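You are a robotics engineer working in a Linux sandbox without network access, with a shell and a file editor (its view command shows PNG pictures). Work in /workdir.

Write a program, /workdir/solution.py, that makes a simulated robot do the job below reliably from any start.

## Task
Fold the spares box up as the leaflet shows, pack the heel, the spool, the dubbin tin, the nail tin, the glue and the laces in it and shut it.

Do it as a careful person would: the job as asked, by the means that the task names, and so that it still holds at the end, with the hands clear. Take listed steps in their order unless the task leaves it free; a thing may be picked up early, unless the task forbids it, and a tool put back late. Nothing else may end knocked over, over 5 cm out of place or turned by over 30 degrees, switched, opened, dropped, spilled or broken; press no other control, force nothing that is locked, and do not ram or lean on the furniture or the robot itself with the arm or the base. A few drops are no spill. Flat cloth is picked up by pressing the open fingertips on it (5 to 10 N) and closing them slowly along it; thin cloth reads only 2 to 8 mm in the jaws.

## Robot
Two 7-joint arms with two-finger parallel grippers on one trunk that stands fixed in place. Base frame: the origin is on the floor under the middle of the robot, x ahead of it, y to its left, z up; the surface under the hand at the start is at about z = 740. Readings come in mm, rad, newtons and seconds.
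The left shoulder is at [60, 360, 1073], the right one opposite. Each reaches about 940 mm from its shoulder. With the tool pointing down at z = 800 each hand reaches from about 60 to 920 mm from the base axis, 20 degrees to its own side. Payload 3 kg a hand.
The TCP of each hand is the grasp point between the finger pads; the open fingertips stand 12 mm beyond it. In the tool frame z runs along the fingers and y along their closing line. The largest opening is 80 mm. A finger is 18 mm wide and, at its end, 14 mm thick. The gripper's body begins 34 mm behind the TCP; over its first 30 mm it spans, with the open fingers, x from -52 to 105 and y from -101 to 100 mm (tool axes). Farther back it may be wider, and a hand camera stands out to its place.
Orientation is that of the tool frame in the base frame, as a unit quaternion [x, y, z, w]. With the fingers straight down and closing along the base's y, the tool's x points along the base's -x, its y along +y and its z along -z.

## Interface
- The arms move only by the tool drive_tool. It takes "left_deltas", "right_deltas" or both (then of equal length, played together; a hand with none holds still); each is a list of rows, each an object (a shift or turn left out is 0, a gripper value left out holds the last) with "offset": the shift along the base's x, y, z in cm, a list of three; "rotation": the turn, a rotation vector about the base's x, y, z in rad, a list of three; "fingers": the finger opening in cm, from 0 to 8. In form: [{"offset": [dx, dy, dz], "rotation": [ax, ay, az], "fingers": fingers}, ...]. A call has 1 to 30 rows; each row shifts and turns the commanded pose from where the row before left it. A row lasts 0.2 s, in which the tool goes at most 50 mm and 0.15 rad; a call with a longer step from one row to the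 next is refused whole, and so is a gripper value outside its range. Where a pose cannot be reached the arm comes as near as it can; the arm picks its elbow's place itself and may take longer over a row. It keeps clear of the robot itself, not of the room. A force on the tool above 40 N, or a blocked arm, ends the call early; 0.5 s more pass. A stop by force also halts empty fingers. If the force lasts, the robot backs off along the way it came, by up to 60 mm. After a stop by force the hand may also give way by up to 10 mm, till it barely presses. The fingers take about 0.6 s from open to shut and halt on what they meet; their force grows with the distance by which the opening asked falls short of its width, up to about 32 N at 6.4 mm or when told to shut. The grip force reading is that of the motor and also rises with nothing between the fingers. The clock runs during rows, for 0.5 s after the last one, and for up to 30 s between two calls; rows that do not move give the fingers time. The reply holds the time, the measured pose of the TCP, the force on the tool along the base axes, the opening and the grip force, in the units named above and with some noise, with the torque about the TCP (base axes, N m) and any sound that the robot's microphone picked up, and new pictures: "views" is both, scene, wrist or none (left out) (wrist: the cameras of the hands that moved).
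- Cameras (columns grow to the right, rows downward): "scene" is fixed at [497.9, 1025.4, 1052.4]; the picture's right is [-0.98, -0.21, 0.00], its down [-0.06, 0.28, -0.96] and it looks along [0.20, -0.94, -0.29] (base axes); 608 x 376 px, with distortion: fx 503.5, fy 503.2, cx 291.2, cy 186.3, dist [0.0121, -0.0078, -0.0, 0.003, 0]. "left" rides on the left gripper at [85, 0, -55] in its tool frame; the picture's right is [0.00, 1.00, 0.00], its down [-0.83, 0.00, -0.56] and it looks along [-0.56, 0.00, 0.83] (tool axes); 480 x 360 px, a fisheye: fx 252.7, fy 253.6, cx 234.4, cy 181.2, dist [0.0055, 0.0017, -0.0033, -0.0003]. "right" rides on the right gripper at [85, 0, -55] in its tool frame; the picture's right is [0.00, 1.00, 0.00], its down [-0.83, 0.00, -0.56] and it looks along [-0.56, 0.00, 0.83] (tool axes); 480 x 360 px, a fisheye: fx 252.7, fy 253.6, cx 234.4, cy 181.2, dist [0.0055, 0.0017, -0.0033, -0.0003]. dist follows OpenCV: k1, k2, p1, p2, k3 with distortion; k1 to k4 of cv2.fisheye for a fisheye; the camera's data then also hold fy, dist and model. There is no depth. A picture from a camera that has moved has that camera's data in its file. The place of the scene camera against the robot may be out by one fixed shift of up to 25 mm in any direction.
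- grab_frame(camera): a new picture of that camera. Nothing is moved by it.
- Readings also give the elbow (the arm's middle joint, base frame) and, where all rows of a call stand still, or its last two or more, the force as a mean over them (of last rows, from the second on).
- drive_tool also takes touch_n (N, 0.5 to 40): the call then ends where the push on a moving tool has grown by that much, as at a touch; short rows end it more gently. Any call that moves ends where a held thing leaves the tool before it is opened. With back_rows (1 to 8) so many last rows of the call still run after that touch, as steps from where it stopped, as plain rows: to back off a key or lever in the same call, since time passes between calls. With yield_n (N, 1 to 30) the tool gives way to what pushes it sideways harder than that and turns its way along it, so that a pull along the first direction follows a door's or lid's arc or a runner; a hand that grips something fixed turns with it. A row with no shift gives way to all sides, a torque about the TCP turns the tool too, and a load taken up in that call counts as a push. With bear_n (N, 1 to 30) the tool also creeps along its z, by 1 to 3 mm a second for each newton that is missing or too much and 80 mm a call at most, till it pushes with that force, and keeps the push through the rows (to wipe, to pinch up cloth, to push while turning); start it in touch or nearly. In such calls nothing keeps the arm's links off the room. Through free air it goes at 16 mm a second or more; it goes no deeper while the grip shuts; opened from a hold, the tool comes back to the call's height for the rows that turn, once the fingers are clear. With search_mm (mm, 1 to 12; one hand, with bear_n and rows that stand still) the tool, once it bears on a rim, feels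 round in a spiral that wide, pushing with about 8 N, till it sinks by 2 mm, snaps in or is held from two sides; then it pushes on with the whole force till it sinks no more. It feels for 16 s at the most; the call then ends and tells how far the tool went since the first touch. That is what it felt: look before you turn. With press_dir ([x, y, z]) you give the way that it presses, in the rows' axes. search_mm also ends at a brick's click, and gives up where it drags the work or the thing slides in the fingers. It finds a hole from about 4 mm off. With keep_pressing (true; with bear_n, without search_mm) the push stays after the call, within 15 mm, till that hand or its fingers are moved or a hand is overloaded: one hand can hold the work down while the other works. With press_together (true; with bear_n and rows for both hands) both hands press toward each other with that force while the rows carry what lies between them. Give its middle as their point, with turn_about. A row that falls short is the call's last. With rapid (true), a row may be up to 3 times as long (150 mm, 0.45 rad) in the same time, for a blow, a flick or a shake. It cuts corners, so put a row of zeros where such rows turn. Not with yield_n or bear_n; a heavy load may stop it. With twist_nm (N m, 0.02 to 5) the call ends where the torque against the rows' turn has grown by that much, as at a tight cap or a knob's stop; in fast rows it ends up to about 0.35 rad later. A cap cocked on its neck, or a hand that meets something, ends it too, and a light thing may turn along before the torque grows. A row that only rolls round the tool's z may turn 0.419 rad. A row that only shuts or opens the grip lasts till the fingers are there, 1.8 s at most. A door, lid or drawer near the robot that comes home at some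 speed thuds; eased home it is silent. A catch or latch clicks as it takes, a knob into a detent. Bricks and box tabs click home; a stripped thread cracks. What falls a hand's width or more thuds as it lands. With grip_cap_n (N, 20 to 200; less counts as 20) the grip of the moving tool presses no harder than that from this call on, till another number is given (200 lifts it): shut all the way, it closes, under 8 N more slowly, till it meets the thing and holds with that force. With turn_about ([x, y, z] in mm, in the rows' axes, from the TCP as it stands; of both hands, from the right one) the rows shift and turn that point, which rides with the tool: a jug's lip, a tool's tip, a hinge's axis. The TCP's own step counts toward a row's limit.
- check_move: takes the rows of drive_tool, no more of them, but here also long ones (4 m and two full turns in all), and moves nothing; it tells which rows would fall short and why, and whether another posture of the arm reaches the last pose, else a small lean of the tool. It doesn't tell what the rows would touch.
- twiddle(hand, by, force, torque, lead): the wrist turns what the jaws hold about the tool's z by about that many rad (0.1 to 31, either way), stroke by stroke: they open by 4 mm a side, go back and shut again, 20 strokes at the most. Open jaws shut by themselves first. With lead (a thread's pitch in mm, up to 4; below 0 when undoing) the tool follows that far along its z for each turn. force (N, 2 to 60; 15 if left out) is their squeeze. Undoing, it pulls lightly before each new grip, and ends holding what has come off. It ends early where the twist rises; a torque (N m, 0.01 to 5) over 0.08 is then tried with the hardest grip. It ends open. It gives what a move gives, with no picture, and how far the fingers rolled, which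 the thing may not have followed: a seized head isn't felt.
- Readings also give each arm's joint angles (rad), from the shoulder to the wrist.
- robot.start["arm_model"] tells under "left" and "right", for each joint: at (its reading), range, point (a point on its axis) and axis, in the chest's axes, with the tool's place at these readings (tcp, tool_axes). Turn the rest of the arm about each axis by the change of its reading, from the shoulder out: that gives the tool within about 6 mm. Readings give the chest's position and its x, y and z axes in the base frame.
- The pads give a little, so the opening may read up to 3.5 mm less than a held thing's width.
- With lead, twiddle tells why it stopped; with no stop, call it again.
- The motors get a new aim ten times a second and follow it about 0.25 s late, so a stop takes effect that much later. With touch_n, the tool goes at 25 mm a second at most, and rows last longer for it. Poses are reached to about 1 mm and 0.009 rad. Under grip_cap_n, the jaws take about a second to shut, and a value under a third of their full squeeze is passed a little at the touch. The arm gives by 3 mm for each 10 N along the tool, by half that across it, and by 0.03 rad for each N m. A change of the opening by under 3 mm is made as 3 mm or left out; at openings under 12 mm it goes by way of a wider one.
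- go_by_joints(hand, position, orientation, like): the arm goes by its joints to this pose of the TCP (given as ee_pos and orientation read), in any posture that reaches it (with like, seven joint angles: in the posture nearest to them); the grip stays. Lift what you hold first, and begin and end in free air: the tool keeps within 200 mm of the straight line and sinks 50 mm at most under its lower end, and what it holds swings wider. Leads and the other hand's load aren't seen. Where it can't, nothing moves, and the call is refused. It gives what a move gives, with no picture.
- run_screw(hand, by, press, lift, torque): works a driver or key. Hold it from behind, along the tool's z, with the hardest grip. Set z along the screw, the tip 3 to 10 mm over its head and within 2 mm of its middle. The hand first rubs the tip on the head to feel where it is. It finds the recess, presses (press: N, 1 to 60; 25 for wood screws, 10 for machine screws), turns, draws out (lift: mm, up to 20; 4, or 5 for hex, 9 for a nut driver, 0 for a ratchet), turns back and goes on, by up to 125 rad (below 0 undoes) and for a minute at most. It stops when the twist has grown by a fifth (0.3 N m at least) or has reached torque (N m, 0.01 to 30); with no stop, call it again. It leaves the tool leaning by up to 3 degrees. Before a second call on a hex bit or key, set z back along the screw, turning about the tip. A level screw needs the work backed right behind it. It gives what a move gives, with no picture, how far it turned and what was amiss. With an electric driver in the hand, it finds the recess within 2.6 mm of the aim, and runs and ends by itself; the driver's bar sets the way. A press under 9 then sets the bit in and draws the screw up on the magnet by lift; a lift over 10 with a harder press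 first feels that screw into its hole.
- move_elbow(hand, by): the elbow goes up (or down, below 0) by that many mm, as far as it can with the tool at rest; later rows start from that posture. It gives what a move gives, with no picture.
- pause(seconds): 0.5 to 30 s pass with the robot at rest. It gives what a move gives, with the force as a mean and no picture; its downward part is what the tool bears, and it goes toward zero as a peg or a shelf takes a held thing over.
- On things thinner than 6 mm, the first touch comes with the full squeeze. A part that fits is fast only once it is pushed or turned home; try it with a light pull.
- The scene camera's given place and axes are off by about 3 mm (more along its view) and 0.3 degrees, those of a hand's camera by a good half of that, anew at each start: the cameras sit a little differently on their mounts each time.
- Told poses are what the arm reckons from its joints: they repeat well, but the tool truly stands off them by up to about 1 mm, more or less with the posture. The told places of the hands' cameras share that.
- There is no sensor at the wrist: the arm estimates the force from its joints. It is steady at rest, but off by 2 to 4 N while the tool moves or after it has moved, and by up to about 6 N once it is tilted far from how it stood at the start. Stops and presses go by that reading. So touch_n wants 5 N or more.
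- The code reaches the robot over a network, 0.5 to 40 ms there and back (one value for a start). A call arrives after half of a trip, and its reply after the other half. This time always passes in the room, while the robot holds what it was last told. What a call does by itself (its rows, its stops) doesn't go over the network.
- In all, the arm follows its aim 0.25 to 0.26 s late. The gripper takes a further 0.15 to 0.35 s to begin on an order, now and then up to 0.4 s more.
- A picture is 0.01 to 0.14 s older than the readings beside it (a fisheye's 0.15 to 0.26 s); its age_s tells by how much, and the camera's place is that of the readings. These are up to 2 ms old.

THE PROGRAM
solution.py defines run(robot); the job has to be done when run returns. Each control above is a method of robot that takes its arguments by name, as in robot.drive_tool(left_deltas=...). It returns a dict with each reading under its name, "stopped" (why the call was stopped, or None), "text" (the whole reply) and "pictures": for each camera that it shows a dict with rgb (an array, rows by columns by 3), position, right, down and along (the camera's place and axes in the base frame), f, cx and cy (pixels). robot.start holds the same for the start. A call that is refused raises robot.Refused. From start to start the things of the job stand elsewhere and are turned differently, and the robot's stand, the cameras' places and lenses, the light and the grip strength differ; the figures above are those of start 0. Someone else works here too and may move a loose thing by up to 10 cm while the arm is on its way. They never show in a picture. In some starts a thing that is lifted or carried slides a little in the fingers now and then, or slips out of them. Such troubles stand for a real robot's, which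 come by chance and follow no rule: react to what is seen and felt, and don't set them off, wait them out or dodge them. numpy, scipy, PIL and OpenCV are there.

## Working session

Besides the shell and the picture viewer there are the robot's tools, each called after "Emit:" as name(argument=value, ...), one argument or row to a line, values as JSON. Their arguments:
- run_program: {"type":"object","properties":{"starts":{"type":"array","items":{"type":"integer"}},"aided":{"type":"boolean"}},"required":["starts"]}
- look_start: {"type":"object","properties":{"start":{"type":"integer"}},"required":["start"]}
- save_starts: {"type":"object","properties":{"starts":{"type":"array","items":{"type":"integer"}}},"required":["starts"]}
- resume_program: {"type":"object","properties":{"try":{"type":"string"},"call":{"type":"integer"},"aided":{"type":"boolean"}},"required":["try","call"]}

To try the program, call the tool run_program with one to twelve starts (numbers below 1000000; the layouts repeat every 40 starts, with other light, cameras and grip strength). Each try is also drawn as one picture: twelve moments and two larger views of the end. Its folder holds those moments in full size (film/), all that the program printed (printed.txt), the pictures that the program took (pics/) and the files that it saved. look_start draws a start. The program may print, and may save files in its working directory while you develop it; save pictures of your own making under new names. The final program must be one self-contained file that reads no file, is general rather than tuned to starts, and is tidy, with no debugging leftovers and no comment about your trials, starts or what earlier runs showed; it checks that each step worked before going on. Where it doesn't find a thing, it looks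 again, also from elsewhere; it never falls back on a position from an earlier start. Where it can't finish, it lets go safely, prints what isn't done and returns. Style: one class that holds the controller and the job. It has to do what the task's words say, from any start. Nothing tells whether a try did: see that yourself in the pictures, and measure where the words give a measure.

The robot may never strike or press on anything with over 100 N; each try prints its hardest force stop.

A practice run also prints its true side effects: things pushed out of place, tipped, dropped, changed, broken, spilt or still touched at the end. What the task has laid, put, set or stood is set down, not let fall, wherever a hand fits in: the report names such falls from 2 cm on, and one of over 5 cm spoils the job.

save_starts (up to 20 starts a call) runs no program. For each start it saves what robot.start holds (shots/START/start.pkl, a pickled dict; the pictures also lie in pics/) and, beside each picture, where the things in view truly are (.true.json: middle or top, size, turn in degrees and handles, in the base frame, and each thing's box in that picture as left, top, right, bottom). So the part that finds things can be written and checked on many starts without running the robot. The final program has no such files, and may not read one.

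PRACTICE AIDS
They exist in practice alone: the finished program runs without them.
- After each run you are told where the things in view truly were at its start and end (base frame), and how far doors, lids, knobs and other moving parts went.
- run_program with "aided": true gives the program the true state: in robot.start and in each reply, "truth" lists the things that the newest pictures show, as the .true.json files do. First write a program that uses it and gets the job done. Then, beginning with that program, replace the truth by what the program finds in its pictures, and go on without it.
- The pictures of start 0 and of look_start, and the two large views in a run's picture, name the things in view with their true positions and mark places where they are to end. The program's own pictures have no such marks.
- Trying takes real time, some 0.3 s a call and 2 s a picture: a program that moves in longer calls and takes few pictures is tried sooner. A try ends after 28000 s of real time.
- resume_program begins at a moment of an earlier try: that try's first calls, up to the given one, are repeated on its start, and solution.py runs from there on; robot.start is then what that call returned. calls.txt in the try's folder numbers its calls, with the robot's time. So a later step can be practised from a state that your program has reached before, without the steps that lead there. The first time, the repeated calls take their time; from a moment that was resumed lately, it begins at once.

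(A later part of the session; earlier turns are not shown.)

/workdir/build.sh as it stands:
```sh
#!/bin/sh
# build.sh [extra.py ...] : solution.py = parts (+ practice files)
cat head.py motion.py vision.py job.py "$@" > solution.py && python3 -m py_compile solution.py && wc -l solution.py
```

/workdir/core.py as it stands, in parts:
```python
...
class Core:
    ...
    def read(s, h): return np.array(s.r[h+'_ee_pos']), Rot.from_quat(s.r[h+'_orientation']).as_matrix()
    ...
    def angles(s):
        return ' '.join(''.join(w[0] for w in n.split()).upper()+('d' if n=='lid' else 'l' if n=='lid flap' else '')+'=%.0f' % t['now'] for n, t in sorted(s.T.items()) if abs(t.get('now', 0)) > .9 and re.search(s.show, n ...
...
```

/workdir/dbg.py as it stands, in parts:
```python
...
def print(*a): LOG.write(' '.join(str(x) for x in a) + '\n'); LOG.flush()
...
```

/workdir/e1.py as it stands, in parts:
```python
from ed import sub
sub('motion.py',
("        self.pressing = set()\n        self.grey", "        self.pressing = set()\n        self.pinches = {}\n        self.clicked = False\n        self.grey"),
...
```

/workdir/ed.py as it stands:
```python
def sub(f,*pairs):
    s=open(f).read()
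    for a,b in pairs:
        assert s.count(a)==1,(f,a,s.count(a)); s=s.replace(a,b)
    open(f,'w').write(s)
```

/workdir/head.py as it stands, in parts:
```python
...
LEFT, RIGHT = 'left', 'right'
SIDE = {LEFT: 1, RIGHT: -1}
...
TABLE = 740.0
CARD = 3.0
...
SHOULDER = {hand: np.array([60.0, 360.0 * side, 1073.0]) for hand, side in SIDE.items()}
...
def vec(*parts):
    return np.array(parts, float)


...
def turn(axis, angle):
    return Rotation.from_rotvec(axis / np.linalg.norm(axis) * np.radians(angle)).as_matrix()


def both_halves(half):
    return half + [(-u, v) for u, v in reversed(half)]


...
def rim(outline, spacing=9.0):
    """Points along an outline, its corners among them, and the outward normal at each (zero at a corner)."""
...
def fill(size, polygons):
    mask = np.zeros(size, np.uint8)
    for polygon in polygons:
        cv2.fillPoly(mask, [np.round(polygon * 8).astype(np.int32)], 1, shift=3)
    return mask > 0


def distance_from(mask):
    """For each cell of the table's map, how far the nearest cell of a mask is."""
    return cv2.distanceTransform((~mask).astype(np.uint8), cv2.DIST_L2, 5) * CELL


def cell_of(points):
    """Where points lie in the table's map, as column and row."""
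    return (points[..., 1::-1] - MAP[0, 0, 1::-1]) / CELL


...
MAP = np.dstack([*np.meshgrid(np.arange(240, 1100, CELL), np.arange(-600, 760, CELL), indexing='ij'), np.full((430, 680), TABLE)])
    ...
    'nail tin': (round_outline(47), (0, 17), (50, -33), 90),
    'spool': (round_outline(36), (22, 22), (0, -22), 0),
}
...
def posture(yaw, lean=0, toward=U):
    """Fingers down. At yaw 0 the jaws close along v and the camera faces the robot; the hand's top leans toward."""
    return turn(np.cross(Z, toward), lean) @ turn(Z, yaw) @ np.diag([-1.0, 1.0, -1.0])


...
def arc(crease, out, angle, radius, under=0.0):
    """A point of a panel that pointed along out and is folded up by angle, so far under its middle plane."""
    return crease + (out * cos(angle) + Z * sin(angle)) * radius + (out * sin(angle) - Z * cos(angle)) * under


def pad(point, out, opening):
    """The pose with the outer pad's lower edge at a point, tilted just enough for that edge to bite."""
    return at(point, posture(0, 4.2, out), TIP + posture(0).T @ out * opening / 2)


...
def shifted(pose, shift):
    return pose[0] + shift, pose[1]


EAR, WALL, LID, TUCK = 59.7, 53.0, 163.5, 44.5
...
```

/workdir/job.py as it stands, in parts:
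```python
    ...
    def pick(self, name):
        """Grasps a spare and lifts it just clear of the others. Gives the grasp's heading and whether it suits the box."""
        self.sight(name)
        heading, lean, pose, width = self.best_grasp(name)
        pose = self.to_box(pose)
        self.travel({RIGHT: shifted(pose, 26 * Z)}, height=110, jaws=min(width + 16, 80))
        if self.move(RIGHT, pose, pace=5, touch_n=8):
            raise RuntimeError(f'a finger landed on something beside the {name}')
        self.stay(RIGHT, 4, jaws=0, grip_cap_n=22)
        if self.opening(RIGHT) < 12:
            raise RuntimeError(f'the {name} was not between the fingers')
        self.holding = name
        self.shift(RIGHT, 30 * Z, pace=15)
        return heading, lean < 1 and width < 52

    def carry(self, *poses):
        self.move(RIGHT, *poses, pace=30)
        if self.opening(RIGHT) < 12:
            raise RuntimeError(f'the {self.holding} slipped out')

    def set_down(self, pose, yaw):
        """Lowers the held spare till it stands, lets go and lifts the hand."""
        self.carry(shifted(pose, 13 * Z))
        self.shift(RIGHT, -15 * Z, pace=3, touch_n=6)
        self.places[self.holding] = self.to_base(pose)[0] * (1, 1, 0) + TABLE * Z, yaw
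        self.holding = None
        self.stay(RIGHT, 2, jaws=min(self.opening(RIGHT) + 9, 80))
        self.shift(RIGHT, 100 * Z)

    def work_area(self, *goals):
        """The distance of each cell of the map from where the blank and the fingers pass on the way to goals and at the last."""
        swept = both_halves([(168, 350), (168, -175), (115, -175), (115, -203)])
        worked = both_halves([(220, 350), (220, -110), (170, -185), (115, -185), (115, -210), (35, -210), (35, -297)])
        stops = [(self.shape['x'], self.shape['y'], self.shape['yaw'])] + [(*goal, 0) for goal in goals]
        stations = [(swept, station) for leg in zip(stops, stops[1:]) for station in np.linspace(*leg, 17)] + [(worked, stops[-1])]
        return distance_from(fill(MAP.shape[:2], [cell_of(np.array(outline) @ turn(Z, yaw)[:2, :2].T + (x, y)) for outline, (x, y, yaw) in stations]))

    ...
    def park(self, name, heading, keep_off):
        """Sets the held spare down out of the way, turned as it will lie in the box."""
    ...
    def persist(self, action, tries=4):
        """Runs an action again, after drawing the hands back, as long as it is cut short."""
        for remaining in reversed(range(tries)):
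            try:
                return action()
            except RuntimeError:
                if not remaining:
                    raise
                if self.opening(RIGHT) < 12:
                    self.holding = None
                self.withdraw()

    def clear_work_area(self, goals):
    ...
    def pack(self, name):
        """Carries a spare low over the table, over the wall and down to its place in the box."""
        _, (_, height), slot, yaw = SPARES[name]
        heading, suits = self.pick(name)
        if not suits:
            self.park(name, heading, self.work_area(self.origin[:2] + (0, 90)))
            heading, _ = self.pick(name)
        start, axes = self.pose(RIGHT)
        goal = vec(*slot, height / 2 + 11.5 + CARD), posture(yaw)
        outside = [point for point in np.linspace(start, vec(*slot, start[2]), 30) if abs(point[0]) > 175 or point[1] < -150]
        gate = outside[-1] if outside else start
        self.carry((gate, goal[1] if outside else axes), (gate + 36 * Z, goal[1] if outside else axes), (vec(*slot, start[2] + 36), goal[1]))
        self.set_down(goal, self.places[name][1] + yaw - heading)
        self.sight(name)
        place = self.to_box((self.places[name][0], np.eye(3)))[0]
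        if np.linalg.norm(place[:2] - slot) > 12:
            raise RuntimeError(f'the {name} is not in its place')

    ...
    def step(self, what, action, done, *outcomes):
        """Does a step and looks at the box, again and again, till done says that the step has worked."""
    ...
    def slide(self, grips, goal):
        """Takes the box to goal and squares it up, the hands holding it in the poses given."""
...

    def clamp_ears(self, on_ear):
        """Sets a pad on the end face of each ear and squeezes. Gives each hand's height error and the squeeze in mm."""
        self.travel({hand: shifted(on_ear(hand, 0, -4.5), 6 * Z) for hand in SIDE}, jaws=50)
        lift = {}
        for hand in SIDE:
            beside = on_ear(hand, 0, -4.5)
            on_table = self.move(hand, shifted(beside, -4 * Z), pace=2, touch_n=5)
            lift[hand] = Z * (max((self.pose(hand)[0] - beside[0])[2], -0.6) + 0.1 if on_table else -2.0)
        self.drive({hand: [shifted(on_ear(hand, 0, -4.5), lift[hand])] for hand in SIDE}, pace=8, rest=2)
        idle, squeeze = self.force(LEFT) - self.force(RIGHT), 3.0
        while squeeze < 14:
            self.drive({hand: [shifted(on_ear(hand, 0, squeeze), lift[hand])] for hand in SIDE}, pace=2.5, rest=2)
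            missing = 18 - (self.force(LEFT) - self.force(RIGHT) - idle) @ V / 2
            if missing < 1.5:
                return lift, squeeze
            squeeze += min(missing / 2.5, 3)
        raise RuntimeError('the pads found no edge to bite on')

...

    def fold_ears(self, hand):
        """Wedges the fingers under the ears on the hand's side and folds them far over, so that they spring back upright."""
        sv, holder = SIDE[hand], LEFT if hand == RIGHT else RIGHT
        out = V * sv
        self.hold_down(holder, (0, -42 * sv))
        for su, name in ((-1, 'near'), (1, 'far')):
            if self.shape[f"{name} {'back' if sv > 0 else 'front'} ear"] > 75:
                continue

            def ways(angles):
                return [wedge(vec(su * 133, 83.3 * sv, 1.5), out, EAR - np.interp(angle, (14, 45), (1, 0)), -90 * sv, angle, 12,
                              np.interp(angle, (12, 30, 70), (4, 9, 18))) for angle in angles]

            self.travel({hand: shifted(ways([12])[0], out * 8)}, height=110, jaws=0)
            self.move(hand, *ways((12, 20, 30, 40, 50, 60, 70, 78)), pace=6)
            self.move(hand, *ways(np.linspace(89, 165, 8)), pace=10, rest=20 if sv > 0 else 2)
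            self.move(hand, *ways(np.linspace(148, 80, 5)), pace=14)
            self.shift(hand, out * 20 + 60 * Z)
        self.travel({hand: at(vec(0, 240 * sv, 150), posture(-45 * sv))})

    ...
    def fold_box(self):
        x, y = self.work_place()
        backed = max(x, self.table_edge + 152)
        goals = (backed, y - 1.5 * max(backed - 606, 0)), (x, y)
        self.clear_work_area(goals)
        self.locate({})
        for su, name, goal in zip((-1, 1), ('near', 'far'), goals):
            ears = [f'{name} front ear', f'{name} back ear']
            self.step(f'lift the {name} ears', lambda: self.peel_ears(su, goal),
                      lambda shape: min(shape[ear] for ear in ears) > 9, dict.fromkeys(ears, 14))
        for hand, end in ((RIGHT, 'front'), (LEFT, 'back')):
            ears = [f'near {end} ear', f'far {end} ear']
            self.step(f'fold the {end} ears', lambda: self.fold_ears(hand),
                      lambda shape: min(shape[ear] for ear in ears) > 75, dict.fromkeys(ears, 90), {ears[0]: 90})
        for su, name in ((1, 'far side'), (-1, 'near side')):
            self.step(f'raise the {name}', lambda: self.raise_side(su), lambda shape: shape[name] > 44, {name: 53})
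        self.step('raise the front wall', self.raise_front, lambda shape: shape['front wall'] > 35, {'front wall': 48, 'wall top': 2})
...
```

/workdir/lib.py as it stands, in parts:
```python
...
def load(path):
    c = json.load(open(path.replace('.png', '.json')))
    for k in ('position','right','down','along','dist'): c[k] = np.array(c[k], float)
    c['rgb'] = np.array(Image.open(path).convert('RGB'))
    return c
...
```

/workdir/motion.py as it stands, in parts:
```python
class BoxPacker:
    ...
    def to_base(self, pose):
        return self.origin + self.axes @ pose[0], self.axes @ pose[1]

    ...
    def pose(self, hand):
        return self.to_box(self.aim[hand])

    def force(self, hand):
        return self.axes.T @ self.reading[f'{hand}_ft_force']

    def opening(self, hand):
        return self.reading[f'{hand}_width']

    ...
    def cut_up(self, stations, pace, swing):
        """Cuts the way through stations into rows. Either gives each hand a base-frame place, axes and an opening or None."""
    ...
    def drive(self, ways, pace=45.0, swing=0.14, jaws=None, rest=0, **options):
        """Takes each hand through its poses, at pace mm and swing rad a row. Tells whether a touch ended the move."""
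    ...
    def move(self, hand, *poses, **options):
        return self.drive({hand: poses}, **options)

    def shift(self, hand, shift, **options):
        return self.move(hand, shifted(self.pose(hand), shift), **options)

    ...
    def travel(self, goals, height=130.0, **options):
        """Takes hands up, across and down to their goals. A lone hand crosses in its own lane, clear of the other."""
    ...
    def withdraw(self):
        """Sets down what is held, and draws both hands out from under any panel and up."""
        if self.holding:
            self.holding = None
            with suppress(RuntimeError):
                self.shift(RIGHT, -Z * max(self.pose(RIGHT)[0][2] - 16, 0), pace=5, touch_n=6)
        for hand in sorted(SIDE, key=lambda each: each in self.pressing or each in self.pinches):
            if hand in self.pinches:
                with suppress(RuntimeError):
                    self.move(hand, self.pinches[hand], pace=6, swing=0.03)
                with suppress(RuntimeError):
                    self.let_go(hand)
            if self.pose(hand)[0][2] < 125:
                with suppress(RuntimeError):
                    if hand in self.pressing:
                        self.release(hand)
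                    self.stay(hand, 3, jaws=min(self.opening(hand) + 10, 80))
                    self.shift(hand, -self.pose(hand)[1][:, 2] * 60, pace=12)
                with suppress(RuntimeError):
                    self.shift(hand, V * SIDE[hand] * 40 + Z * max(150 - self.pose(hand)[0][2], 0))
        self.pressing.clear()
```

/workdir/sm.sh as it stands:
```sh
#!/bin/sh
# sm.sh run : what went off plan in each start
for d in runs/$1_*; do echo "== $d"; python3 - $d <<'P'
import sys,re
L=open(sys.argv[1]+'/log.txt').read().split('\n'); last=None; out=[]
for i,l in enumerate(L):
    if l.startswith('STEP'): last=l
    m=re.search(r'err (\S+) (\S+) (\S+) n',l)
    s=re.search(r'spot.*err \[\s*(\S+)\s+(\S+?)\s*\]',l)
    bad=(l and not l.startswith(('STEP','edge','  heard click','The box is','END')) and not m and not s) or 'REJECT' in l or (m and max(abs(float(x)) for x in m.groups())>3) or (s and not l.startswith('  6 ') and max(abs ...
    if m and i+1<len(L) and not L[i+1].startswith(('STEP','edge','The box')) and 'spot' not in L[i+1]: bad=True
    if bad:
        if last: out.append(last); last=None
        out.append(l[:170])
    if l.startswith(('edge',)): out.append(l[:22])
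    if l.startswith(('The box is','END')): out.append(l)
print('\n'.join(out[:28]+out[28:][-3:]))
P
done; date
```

```bash
cd /workdir && python3 - <<'E'
from ed import sub
s=open('job.py').read()
a=s.index("    def clamp_ears(self, on_ear):"); b=s.index("    def fold_ears(self, hand):")
new='''    def clamp_ears(self, name):
        """Squeezes one side's ears between a pad of each hand. Gives the hands' poses as a function of the ears' angles."""
        su = 1 if name == 'far' else -1
        begin = {LEFT: self.shape[f'{name} back ear'], RIGHT: self.shape[f'{name} front ear']}
        lift = dict.fromkeys(SIDE, 0)

        def on_ear(hand, angle, squeeze):
            out = V * SIDE[hand]
            point = arc(vec(su * 144, 0, 1.5) + out * 83.3, out, max(angle, begin[hand] * (begin[hand] > 5)), EAR - squeeze)
            return pad(point + lift[hand] * Z, out, 50)

        def ways(angles, squeeze):
            return {hand: [on_ear(hand, angle, squeeze) for angle in angles] for hand in SIDE}

        self.travel({hand: shifted(on_ear(hand, 0, -4.5), 6 * Z) for hand in SIDE}, jaws=50)
        for hand in SIDE:
            beside = on_ear(hand, 0, -4.5)
            on_table = self.move(hand, shifted(beside, -4 * Z), pace=2, touch_n=5)
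            lift[hand] = max((self.pose(hand)[0] - beside[0])[2], -0.6) + 0.1 if on_table else -2.0
        self.drive(ways([0], -4.5), pace=8, rest=2)
        idle, squeeze = self.force(LEFT) - self.force(RIGHT), 3.0
        while squeeze < 14:
            self.drive(ways([0], squeeze), pace=2.5, rest=2)
            missing = 18 - (self.force(LEFT) - self.force(RIGHT) - idle) @ V / 2
            if missing < 1.5:
                return lambda angles: ways(angles, squeeze)
            squeeze += min(missing / 2.5, 3)
        raise RuntimeError('the pads found no edge to bite on')

    def unclamp(self):
        self.drive({hand: [shifted(self.pose(hand), V * side * 28)] for hand, side in SIDE.items()}, pace=8)

    def slide_blank(self, goal):
        """Takes the flat blank to goal, clamped by a pair of ears that both arms reach with ease."""
        lifted = max(self.shape['near front ear'], self.shape['near back ear']) > 5
        ways = self.clamp_ears('far' if lifted or self.origin[0] < 560 else 'near')([4])
        self.drive(ways, pace=2.5)
        self.slide({hand: way[0] for hand, way in ways.items()}, goal)
        self.unclamp()

    def peel_ears(self, name, goal):
        """With the blank at goal, clamps one side's ears and lifts their ends by friction."""
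        def placed(shape):
            return np.hypot(shape['x'] - goal[0], shape['y'] - goal[1]) < 15 and abs(shape['yaw']) < 5

        if not placed(self.shape):
            self.step('slide the blank', lambda: self.slide_blank(goal), placed, {})
        ways = self.clamp_ears(name)
        self.drive(ways([4]), pace=2.5)
        self.drive(ways(np.linspace(5, 38, 26)), rest=3)
        self.unclamp()

'''
open('job.py','w').write(s[:a]+new+s[b:])
sub('job.py',("""        for su, name, goal in zip((-1, 1), ('near', 'far'), goals):""","""        for name, goal in zip(('near', 'far'), goals):"""),
("lambda: self.peel_ears(su, goal)","lambda: self.peel_ears(name, goal)"))
E
grep -h "^[0-9]* [0-9]*s box" runs/061*/log.txt | grep -v "=" | head -0; for d in runs/061*; do grep -A1 "STEP lift" $d/log.txt | grep box | cut -c1-90; echo; done | head -40
```

```text
85 127s box 598 110 -0.1 err -0.6 -0.7 -0.1 n232 m0.22 NFE=14 NBE=14
101 157s box 561 109 -0.1 err -0.5 -0.9 -0.1 n233 m0.19 NFE=14 NBE=14 FFE=15 FBE=14

124 188s box 651 44 0.4 err 1.3 -0.3 0.4 n235 m0.19 NFE=15(14) NBE=14
139 218s box 560 111 0.3 err 1.3 0.1 0.3 n235 m0.17 NFE=16 NBE=13 FFE=14 FBE=14

64 98s box 559 111 -0.2 err 1.4 -0.1 -0.2 n229 m0.17 NFE=14 NBE=13
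79 127s box 561 114 -0.3 err 1.6 -0.4 -0.3 n227 m0.20 NFE=13 NBE=13 FFE=13 FBE=15

36 60s box 650 44 -0.3 err -0.0 0.7 -0.3 n236 m0.18 NFE=14(14) NBE=15
51 90s box 560 108 -0.2 err 0.2 0.6 -0.2 n232 m0.17 NFE=14 NBE=14 FFE=6 FBE=7

77 125s box 438 114 -0.3 err 0.8 -0.2 -0.3 n230 m0.23 
106 181s box 438 114 -0.3 err 1.2 0.3 -0.3 n230 m0.17 NFE=14 NBE=14 FFE=13(14) FBE=14

93 147s box 493 254 27.2 err -1.0 0.5 0.2 n195 m0.14 
137 235s box 517 112 -0.3 err -0.5 0.2 -0.3 n235 m0.22 NFE=15 NBE=15 FFE=14 FBE=15

76 120s box 652 43 0.3 err 0.7 -1.4 0.3 n234 m0.29 NFE=15(14) NBE=15
93 154s box 561 110 0.0 err 0.8 -1.5 0.0 n235 m0.16 NFE=16 NBE=14 FFE=15 FBE=15

90 144s box 559 110 0.3 err 0.5 0.5 0.3 n232 m0.19 NFE=14 NBE=14
105 171s box 559 108 -0.1 err 0.1 0.7 -0.1 n233 m0.17 NFE=14 NBE=14 FFE=8 FBE=10
```

```bash
cd /workdir && python3 - <<'E'
from ed import sub
sub('job.py',("""        lifted = max(self.shape['near front ear'], self.shape['near back ear']) > 5
        ways = self.clamp_ears('far' if lifted or self.origin[0] < 560 else 'near')([4])
""","""        def strain(su):
            pads = [(hand, vec(144 * su, 168 * side, 0)) for hand, side in SIDE.items()]
            return max(abs(np.linalg.norm((place - SHOULDER[hand])[:2]) - 550)
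                       for hand, point in pads for place in (self.origin + self.axes @ point, vec(*goal, 0) + point))

        lifted = max(self.shape['near front ear'], self.shape['near back ear']) > 5
        ways = self.clamp_ears('far' if lifted or strain(1) < strain(-1) else 'near')([4])
"""),("< 15 and abs(shape['yaw']) < 5","< 10 and abs(shape['yaw']) < 4"))
E
python3 - <<'E'
import json,glob,numpy as np
exec(open('/workdir/head.py').read())
for s in range(40):
    T={}
    for f in glob.glob(f'/workdir/shots/{s}/pics/*.true.json')+glob.glob(f'/workdir/shots/{s}/*.true.json'):
        j=json.load(open(f)); j=j if isinstance(j,list) else j.get('things',j)
        for t in j: T[t['name']]=t
    b=T['spares box']; o=np.array(b['centre']); A=turn(Z,b['yaw'])
    d={su:[round(np.linalg.norm((o+A@vec(144*su,168*side,0)-SHOULDER[h])[:2])) for h,side in SIDE.items()] for su in(-1,1)}
    st={su:max(abs(x-550) for x in d[su]) for su in d}; best=min(st,key=st.get)
    if st[best]>170: print(s,o[:2],b['yaw'],d,best)
E
```

```text
3 [567. 226.] 7.0 {-1: [344, 556], 1: [631, 800]} -1
4 [564. 179.] 9.0 {-1: [338, 523], 1: [620, 780]} -1
8 [594. 320.] 35.0 {-1: [320, 688], 1: [584, 975]} -1
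11 [550. 210.] 6.0 {-1: [329, 532], 1: [616, 773]} -1
14 [535. 218.] 18.0 {-1: [287, 540], 1: [563, 809]} 1
16 [568.  99.] 14.0 {-1: [354, 485], 1: [610, 764]} -1
18 [613. 248.] 20.0 {-1: [360, 622], 1: [638, 898]} -1
19 [543. 214.] 27.0 {-1: [285, 561], 1: [539, 844]} -1
22 [475. 246.] 11.0 {-1: [243, 514], 1: [530, 752]} 1
25 [547. 175.] 4.0 {-1: [333, 504], 1: [619, 745]} 1
26 [590. 222.] 25.0 {-1: [332, 598], 1: [594, 881]} -1
27 [529. 229.] -5.0 {-1: [344, 534], 1: [628, 724]} 1
33 [515. 254.] 22.0 {-1: [259, 558], 1: [536, 829]} 1
34 [494. 253.] 28.0 {-1: [229, 554], 1: [494, 832]} 1
37 [570. 224.] 17.0 {-1: [324, 568], 1: [602, 838]} -1
```

```bash
cd /workdir && python3 - <<'E'
from ed import sub
sub('job.py',("""        if self.move(RIGHT, pose, pace=5, touch_n=8):
            raise RuntimeError(f'a finger landed on something beside the {name}')
""","""        self.move(RIGHT, pose, pace=5, touch_n=8)
        if self.pose(RIGHT)[0][2] > pose[0][2] + 4.5:
            raise RuntimeError(f'a finger landed on something beside the {name}')
"""),
("""        self.holding = name
""","""        self.holding = name, self.pose(RIGHT)
"""),
("""            raise RuntimeError(f'the {self.holding} slipped out')
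""","""            raise RuntimeError(f'the {self.holding[0]} slipped out')
"""),
("""        self.carry(shifted(pose, 13 * Z))
        self.shift(RIGHT, -15 * Z, pace=3, touch_n=6)
        self.places[self.holding] = self.to_base(pose)[0] * (1, 1, 0) + TABLE * Z, yaw
""","""        name = self.holding[0]
        if not self.move(RIGHT, shifted(pose, 8 * Z), pace=5, touch_n=7):
            self.move(RIGHT, shifted(pose, -2 * Z), pace=3, touch_n=6)
        if self.pose(RIGHT)[0][2] > pose[0][2] + 11:
            raise RuntimeError(f'the {name} landed on something')
        self.places[name] = self.to_base(pose)[0] * (1, 1, 0) + TABLE * Z, yaw
"""),
("""                if self.opening(RIGHT) < 12:
                    self.holding = None
                self.withdraw()
""","""                self.withdraw()
"""),
("""            self.park(name, heading, self.work_area(self.origin[:2] + (0, 90)))
""","""            tray = self.origin + rim(both_halves([(190, 350), (190, -100)]))[0] @ self.axes.T
            self.park(name, heading, distance_from(fill(MAP.shape[:2], [cell_of(tray)])))
"""))
sub('motion.py',("""        if self.holding:
            self.holding = None
            with suppress(RuntimeError):
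                self.shift(RIGHT, -Z * max(self.pose(RIGHT)[0][2] - 16, 0), pace=5, touch_n=6)
        for hand in sorted(SIDE, key=lambda each: each in self.pressing or each in self.pinches):
            if hand in self.pinches:
                with suppress(RuntimeError):
                    self.move(hand, self.pinches[hand], pace=6, swing=0.03)
""","""        if self.holding and self.opening(RIGHT) > 12:
            with suppress(RuntimeError):
                self.travel({RIGHT: shifted(self.holding[1], 30 * Z)}, height=95, pace=30)
                self.move(RIGHT, shifted(self.holding[1], -2 * Z), pace=4, touch_n=6)
        self.holding = None
        for hand in sorted(SIDE, key=lambda each: each in self.pressing or each in self.pinches):
            if hand in self.pinches:
                if self.opening(hand) > 1.5:
                    with suppress(RuntimeError):
                        self.move(hand, self.pinches[hand], pace=6, swing=0.03)
"""),('''"""Sets down what is held, and draws both hands out from under any panel and up."""''','''"""Puts back what is held, and draws both hands out from under any panel and up."""'''))
E
grep -n "holding" *.py | grep -v "^solution\|^e[0-9]\|^x" | cut -c1-140; awk '$1>=215 && $1<=232' runs/061_start8/trace.txt | cut -c1-150 | head -0; ./sm.sh 061 | grep -A6 "start8" | cut -c1-150
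```

```text
job.py:44:        self.holding = name, self.pose(RIGHT)
job.py:51:            raise RuntimeError(f'the {self.holding[0]} slipped out')
job.py:55:        name = self.holding[0]
job.py:61:        self.holding = None
job.py:171:        """Takes the box to goal and squares it up, the hands holding it in the poses given."""
job.py:409:        """Slides the tray well onto the table and stands the back wall up, the right hand holding the tray."""
motion.py:15:        self.holding = None
motion.py:83:            elif 'left the tool' in stop and not self.holding and not set(self.pinches) & set(ways):
motion.py:159:        if self.holding and self.opening(RIGHT) > 12:
motion.py:161:                self.travel({RIGHT: shifted(self.holding[1], 30 * Z)}, height=95, pace=30)
motion.py:162:                self.move(RIGHT, shifted(self.holding[1], -2 * Z), pace=4, touch_n=6)
motion.py:163:        self.holding = None
== runs/061_start8
edge 398.0 leaflet 806
STEP lift the far ears 90
105 171s box 559 108 -0.1 err 0.1 0.7 -0.1 n233 m0.17 NFE=14 NBE=14 FFE=8 FBE=10
STEP raise the front wall 184
  STOP call 188 raise_front stopped in row 9 (left hand): the held thing left the tool; the commanded pose is now the measured one
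While trying to raise the front wall: stopped in row 9 (left hand): the held thing left the tool; the commanded pose is now the measured one
```

```bash
cd /workdir && python3 - <<'E'
from ed import sub
s=open('job.py').read()
a=s.index("        start, axes = self.pose(RIGHT)\n        goal = vec(*slot"); b=s.index("        self.set_down(goal, self.places[name][1] + yaw - heading)")
new='''        (u, v, low), axes = self.pose(RIGHT)
        goal = vec(*slot, height / 2 + 11.5 + CARD), posture(yaw)
        high, inside, entry = low + 34, goal[0][2] + 25, min(slot[1], -23)
        if abs(u) < 108 and abs(v) < 84:
            way = [(u, v, high), (*slot, high)]
        else:
            way = [(u, min(v, -138), low), (slot[0], -138, low), (slot[0], -138, high), (slot[0], entry, high), (slot[0], entry, inside)]
        self.carry((vec(*way[0]), axes), *((vec(*point), goal[1]) for point in way[1:] + [(*slot, inside)]))
'''
open('job.py','w').write(s[:a]+new+s[b:])
sub('job.py',("self.travel({RIGHT: shifted(pose, 26 * Z)}, height=110,","self.travel({RIGHT: shifted(pose, 54 * Z)}, height=110,"))
sub('head.py',("(0, -22), 0)","(0, -23), 0)"))
sub('motion.py',("""            elif 'left the tool' in stop and not self.holding and not set(self.pinches) & set(ways):
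                rows = self.cut_up(rows[int(stop.split('row ')[1].split()[0]):], pace, swing)
""","""            elif 'left the tool' in stop and self.holding:
                name, self.holding = self.holding[0], None
                raise RuntimeError(f'the {name} slipped out')
            elif 'left the tool' in stop and not set(self.pinches) & set(ways):
                rows = self.cut_up(rows[int(stop.split('row ')[1].split()[0]):], pace, swing)
"""))
E
sed -n 30,66p job.py
```

```text
        return max(options, key=lambda option: option[0])[1:]

    def pick(self, name):
        """Grasps a spare and lifts it just clear of the others. Gives the grasp's heading and whether it suits the box."""
        self.sight(name)
        heading, lean, pose, width = self.best_grasp(name)
        pose = self.to_box(pose)
        self.travel({RIGHT: shifted(pose, 54 * Z)}, height=110, jaws=min(width + 16, 80))
        self.move(RIGHT, pose, pace=5, touch_n=8)
        if self.pose(RIGHT)[0][2] > pose[0][2] + 4.5:
            raise RuntimeError(f'a finger landed on something beside the {name}')
        self.stay(RIGHT, 4, jaws=0, grip_cap_n=22)
        if self.opening(RIGHT) < 12:
            raise RuntimeError(f'the {name} was not between the fingers')
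        self.holding = name, self.pose(RIGHT)
        self.shift(RIGHT, 30 * Z, pace=15)
        return heading, lean < 1 and width < 52

    def carry(self, *poses):
        self.move(RIGHT, *poses, pace=30)
        if self.opening(RIGHT) < 12:
            raise RuntimeError(f'the {self.holding[0]} slipped out')

    def set_down(self, pose, yaw):
        """Lowers the held spare till it stands, lets go and lifts the hand."""
        name = self.holding[0]
        if not self.move(RIGHT, shifted(pose, 8 * Z), pace=5, touch_n=7):
            self.move(RIGHT, shifted(pose, -2 * Z), pace=3, touch_n=6)
        if self.pose(RIGHT)[0][2] > pose[0][2] + 11:
            raise RuntimeError(f'the {name} landed on something')
        self.places[name] = self.to_base(pose)[0] * (1, 1, 0) + TABLE * Z, yaw
        self.holding = None
        self.stay(RIGHT, 2, jaws=min(self.opening(RIGHT) + 9, 80))
        self.shift(RIGHT, 100 * Z)

    def work_area(self, *goals):
        """The distance of each cell of the map from where the blank and the fingers pass on the way to goals and at the last."""
```

```bash
cd /workdir && sed -i 's/high, inside, entry = low + 34,/high, inside, entry = low + 36,/' job.py && ./build.sh dbg.py && nproc && python3 kin.py "[(448,844,654)]" . | head -3
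```

```text
1320 solution.py
2
Traceback (most recent call last):
  File "/workdir/kin.py", line 73, in <module>
    b.fold_box(); b.step('shut', b.shut, 0, {})
    ~~~~~~~~~~^^
  File "<string>", line 1198, in fold_box
  File "/workdir/kin.py", line 68, in step
    action(); s.locate(expected)
    ~~~~~~^^
  File "<string>", line 1198, in <lambda>
  File "<string>", line 972, in peel_ears
  File "/workdir/kin.py", line 68, in step
    action(); s.locate(expected)
    ~~~~~~^^
  File "<string>", line 972, in <lambda>
  File "<string>", line 961, in slide_blank
  File "/workdir/kin.py", line 64, in clamp_ears
    s.travel({h: on(h, 0, 2) for h in SIDE}); return {h: 0 * Z for h in SIDE}, 2
                 ~~^^^^^^^^^
TypeError: 'str' object is not callable
```

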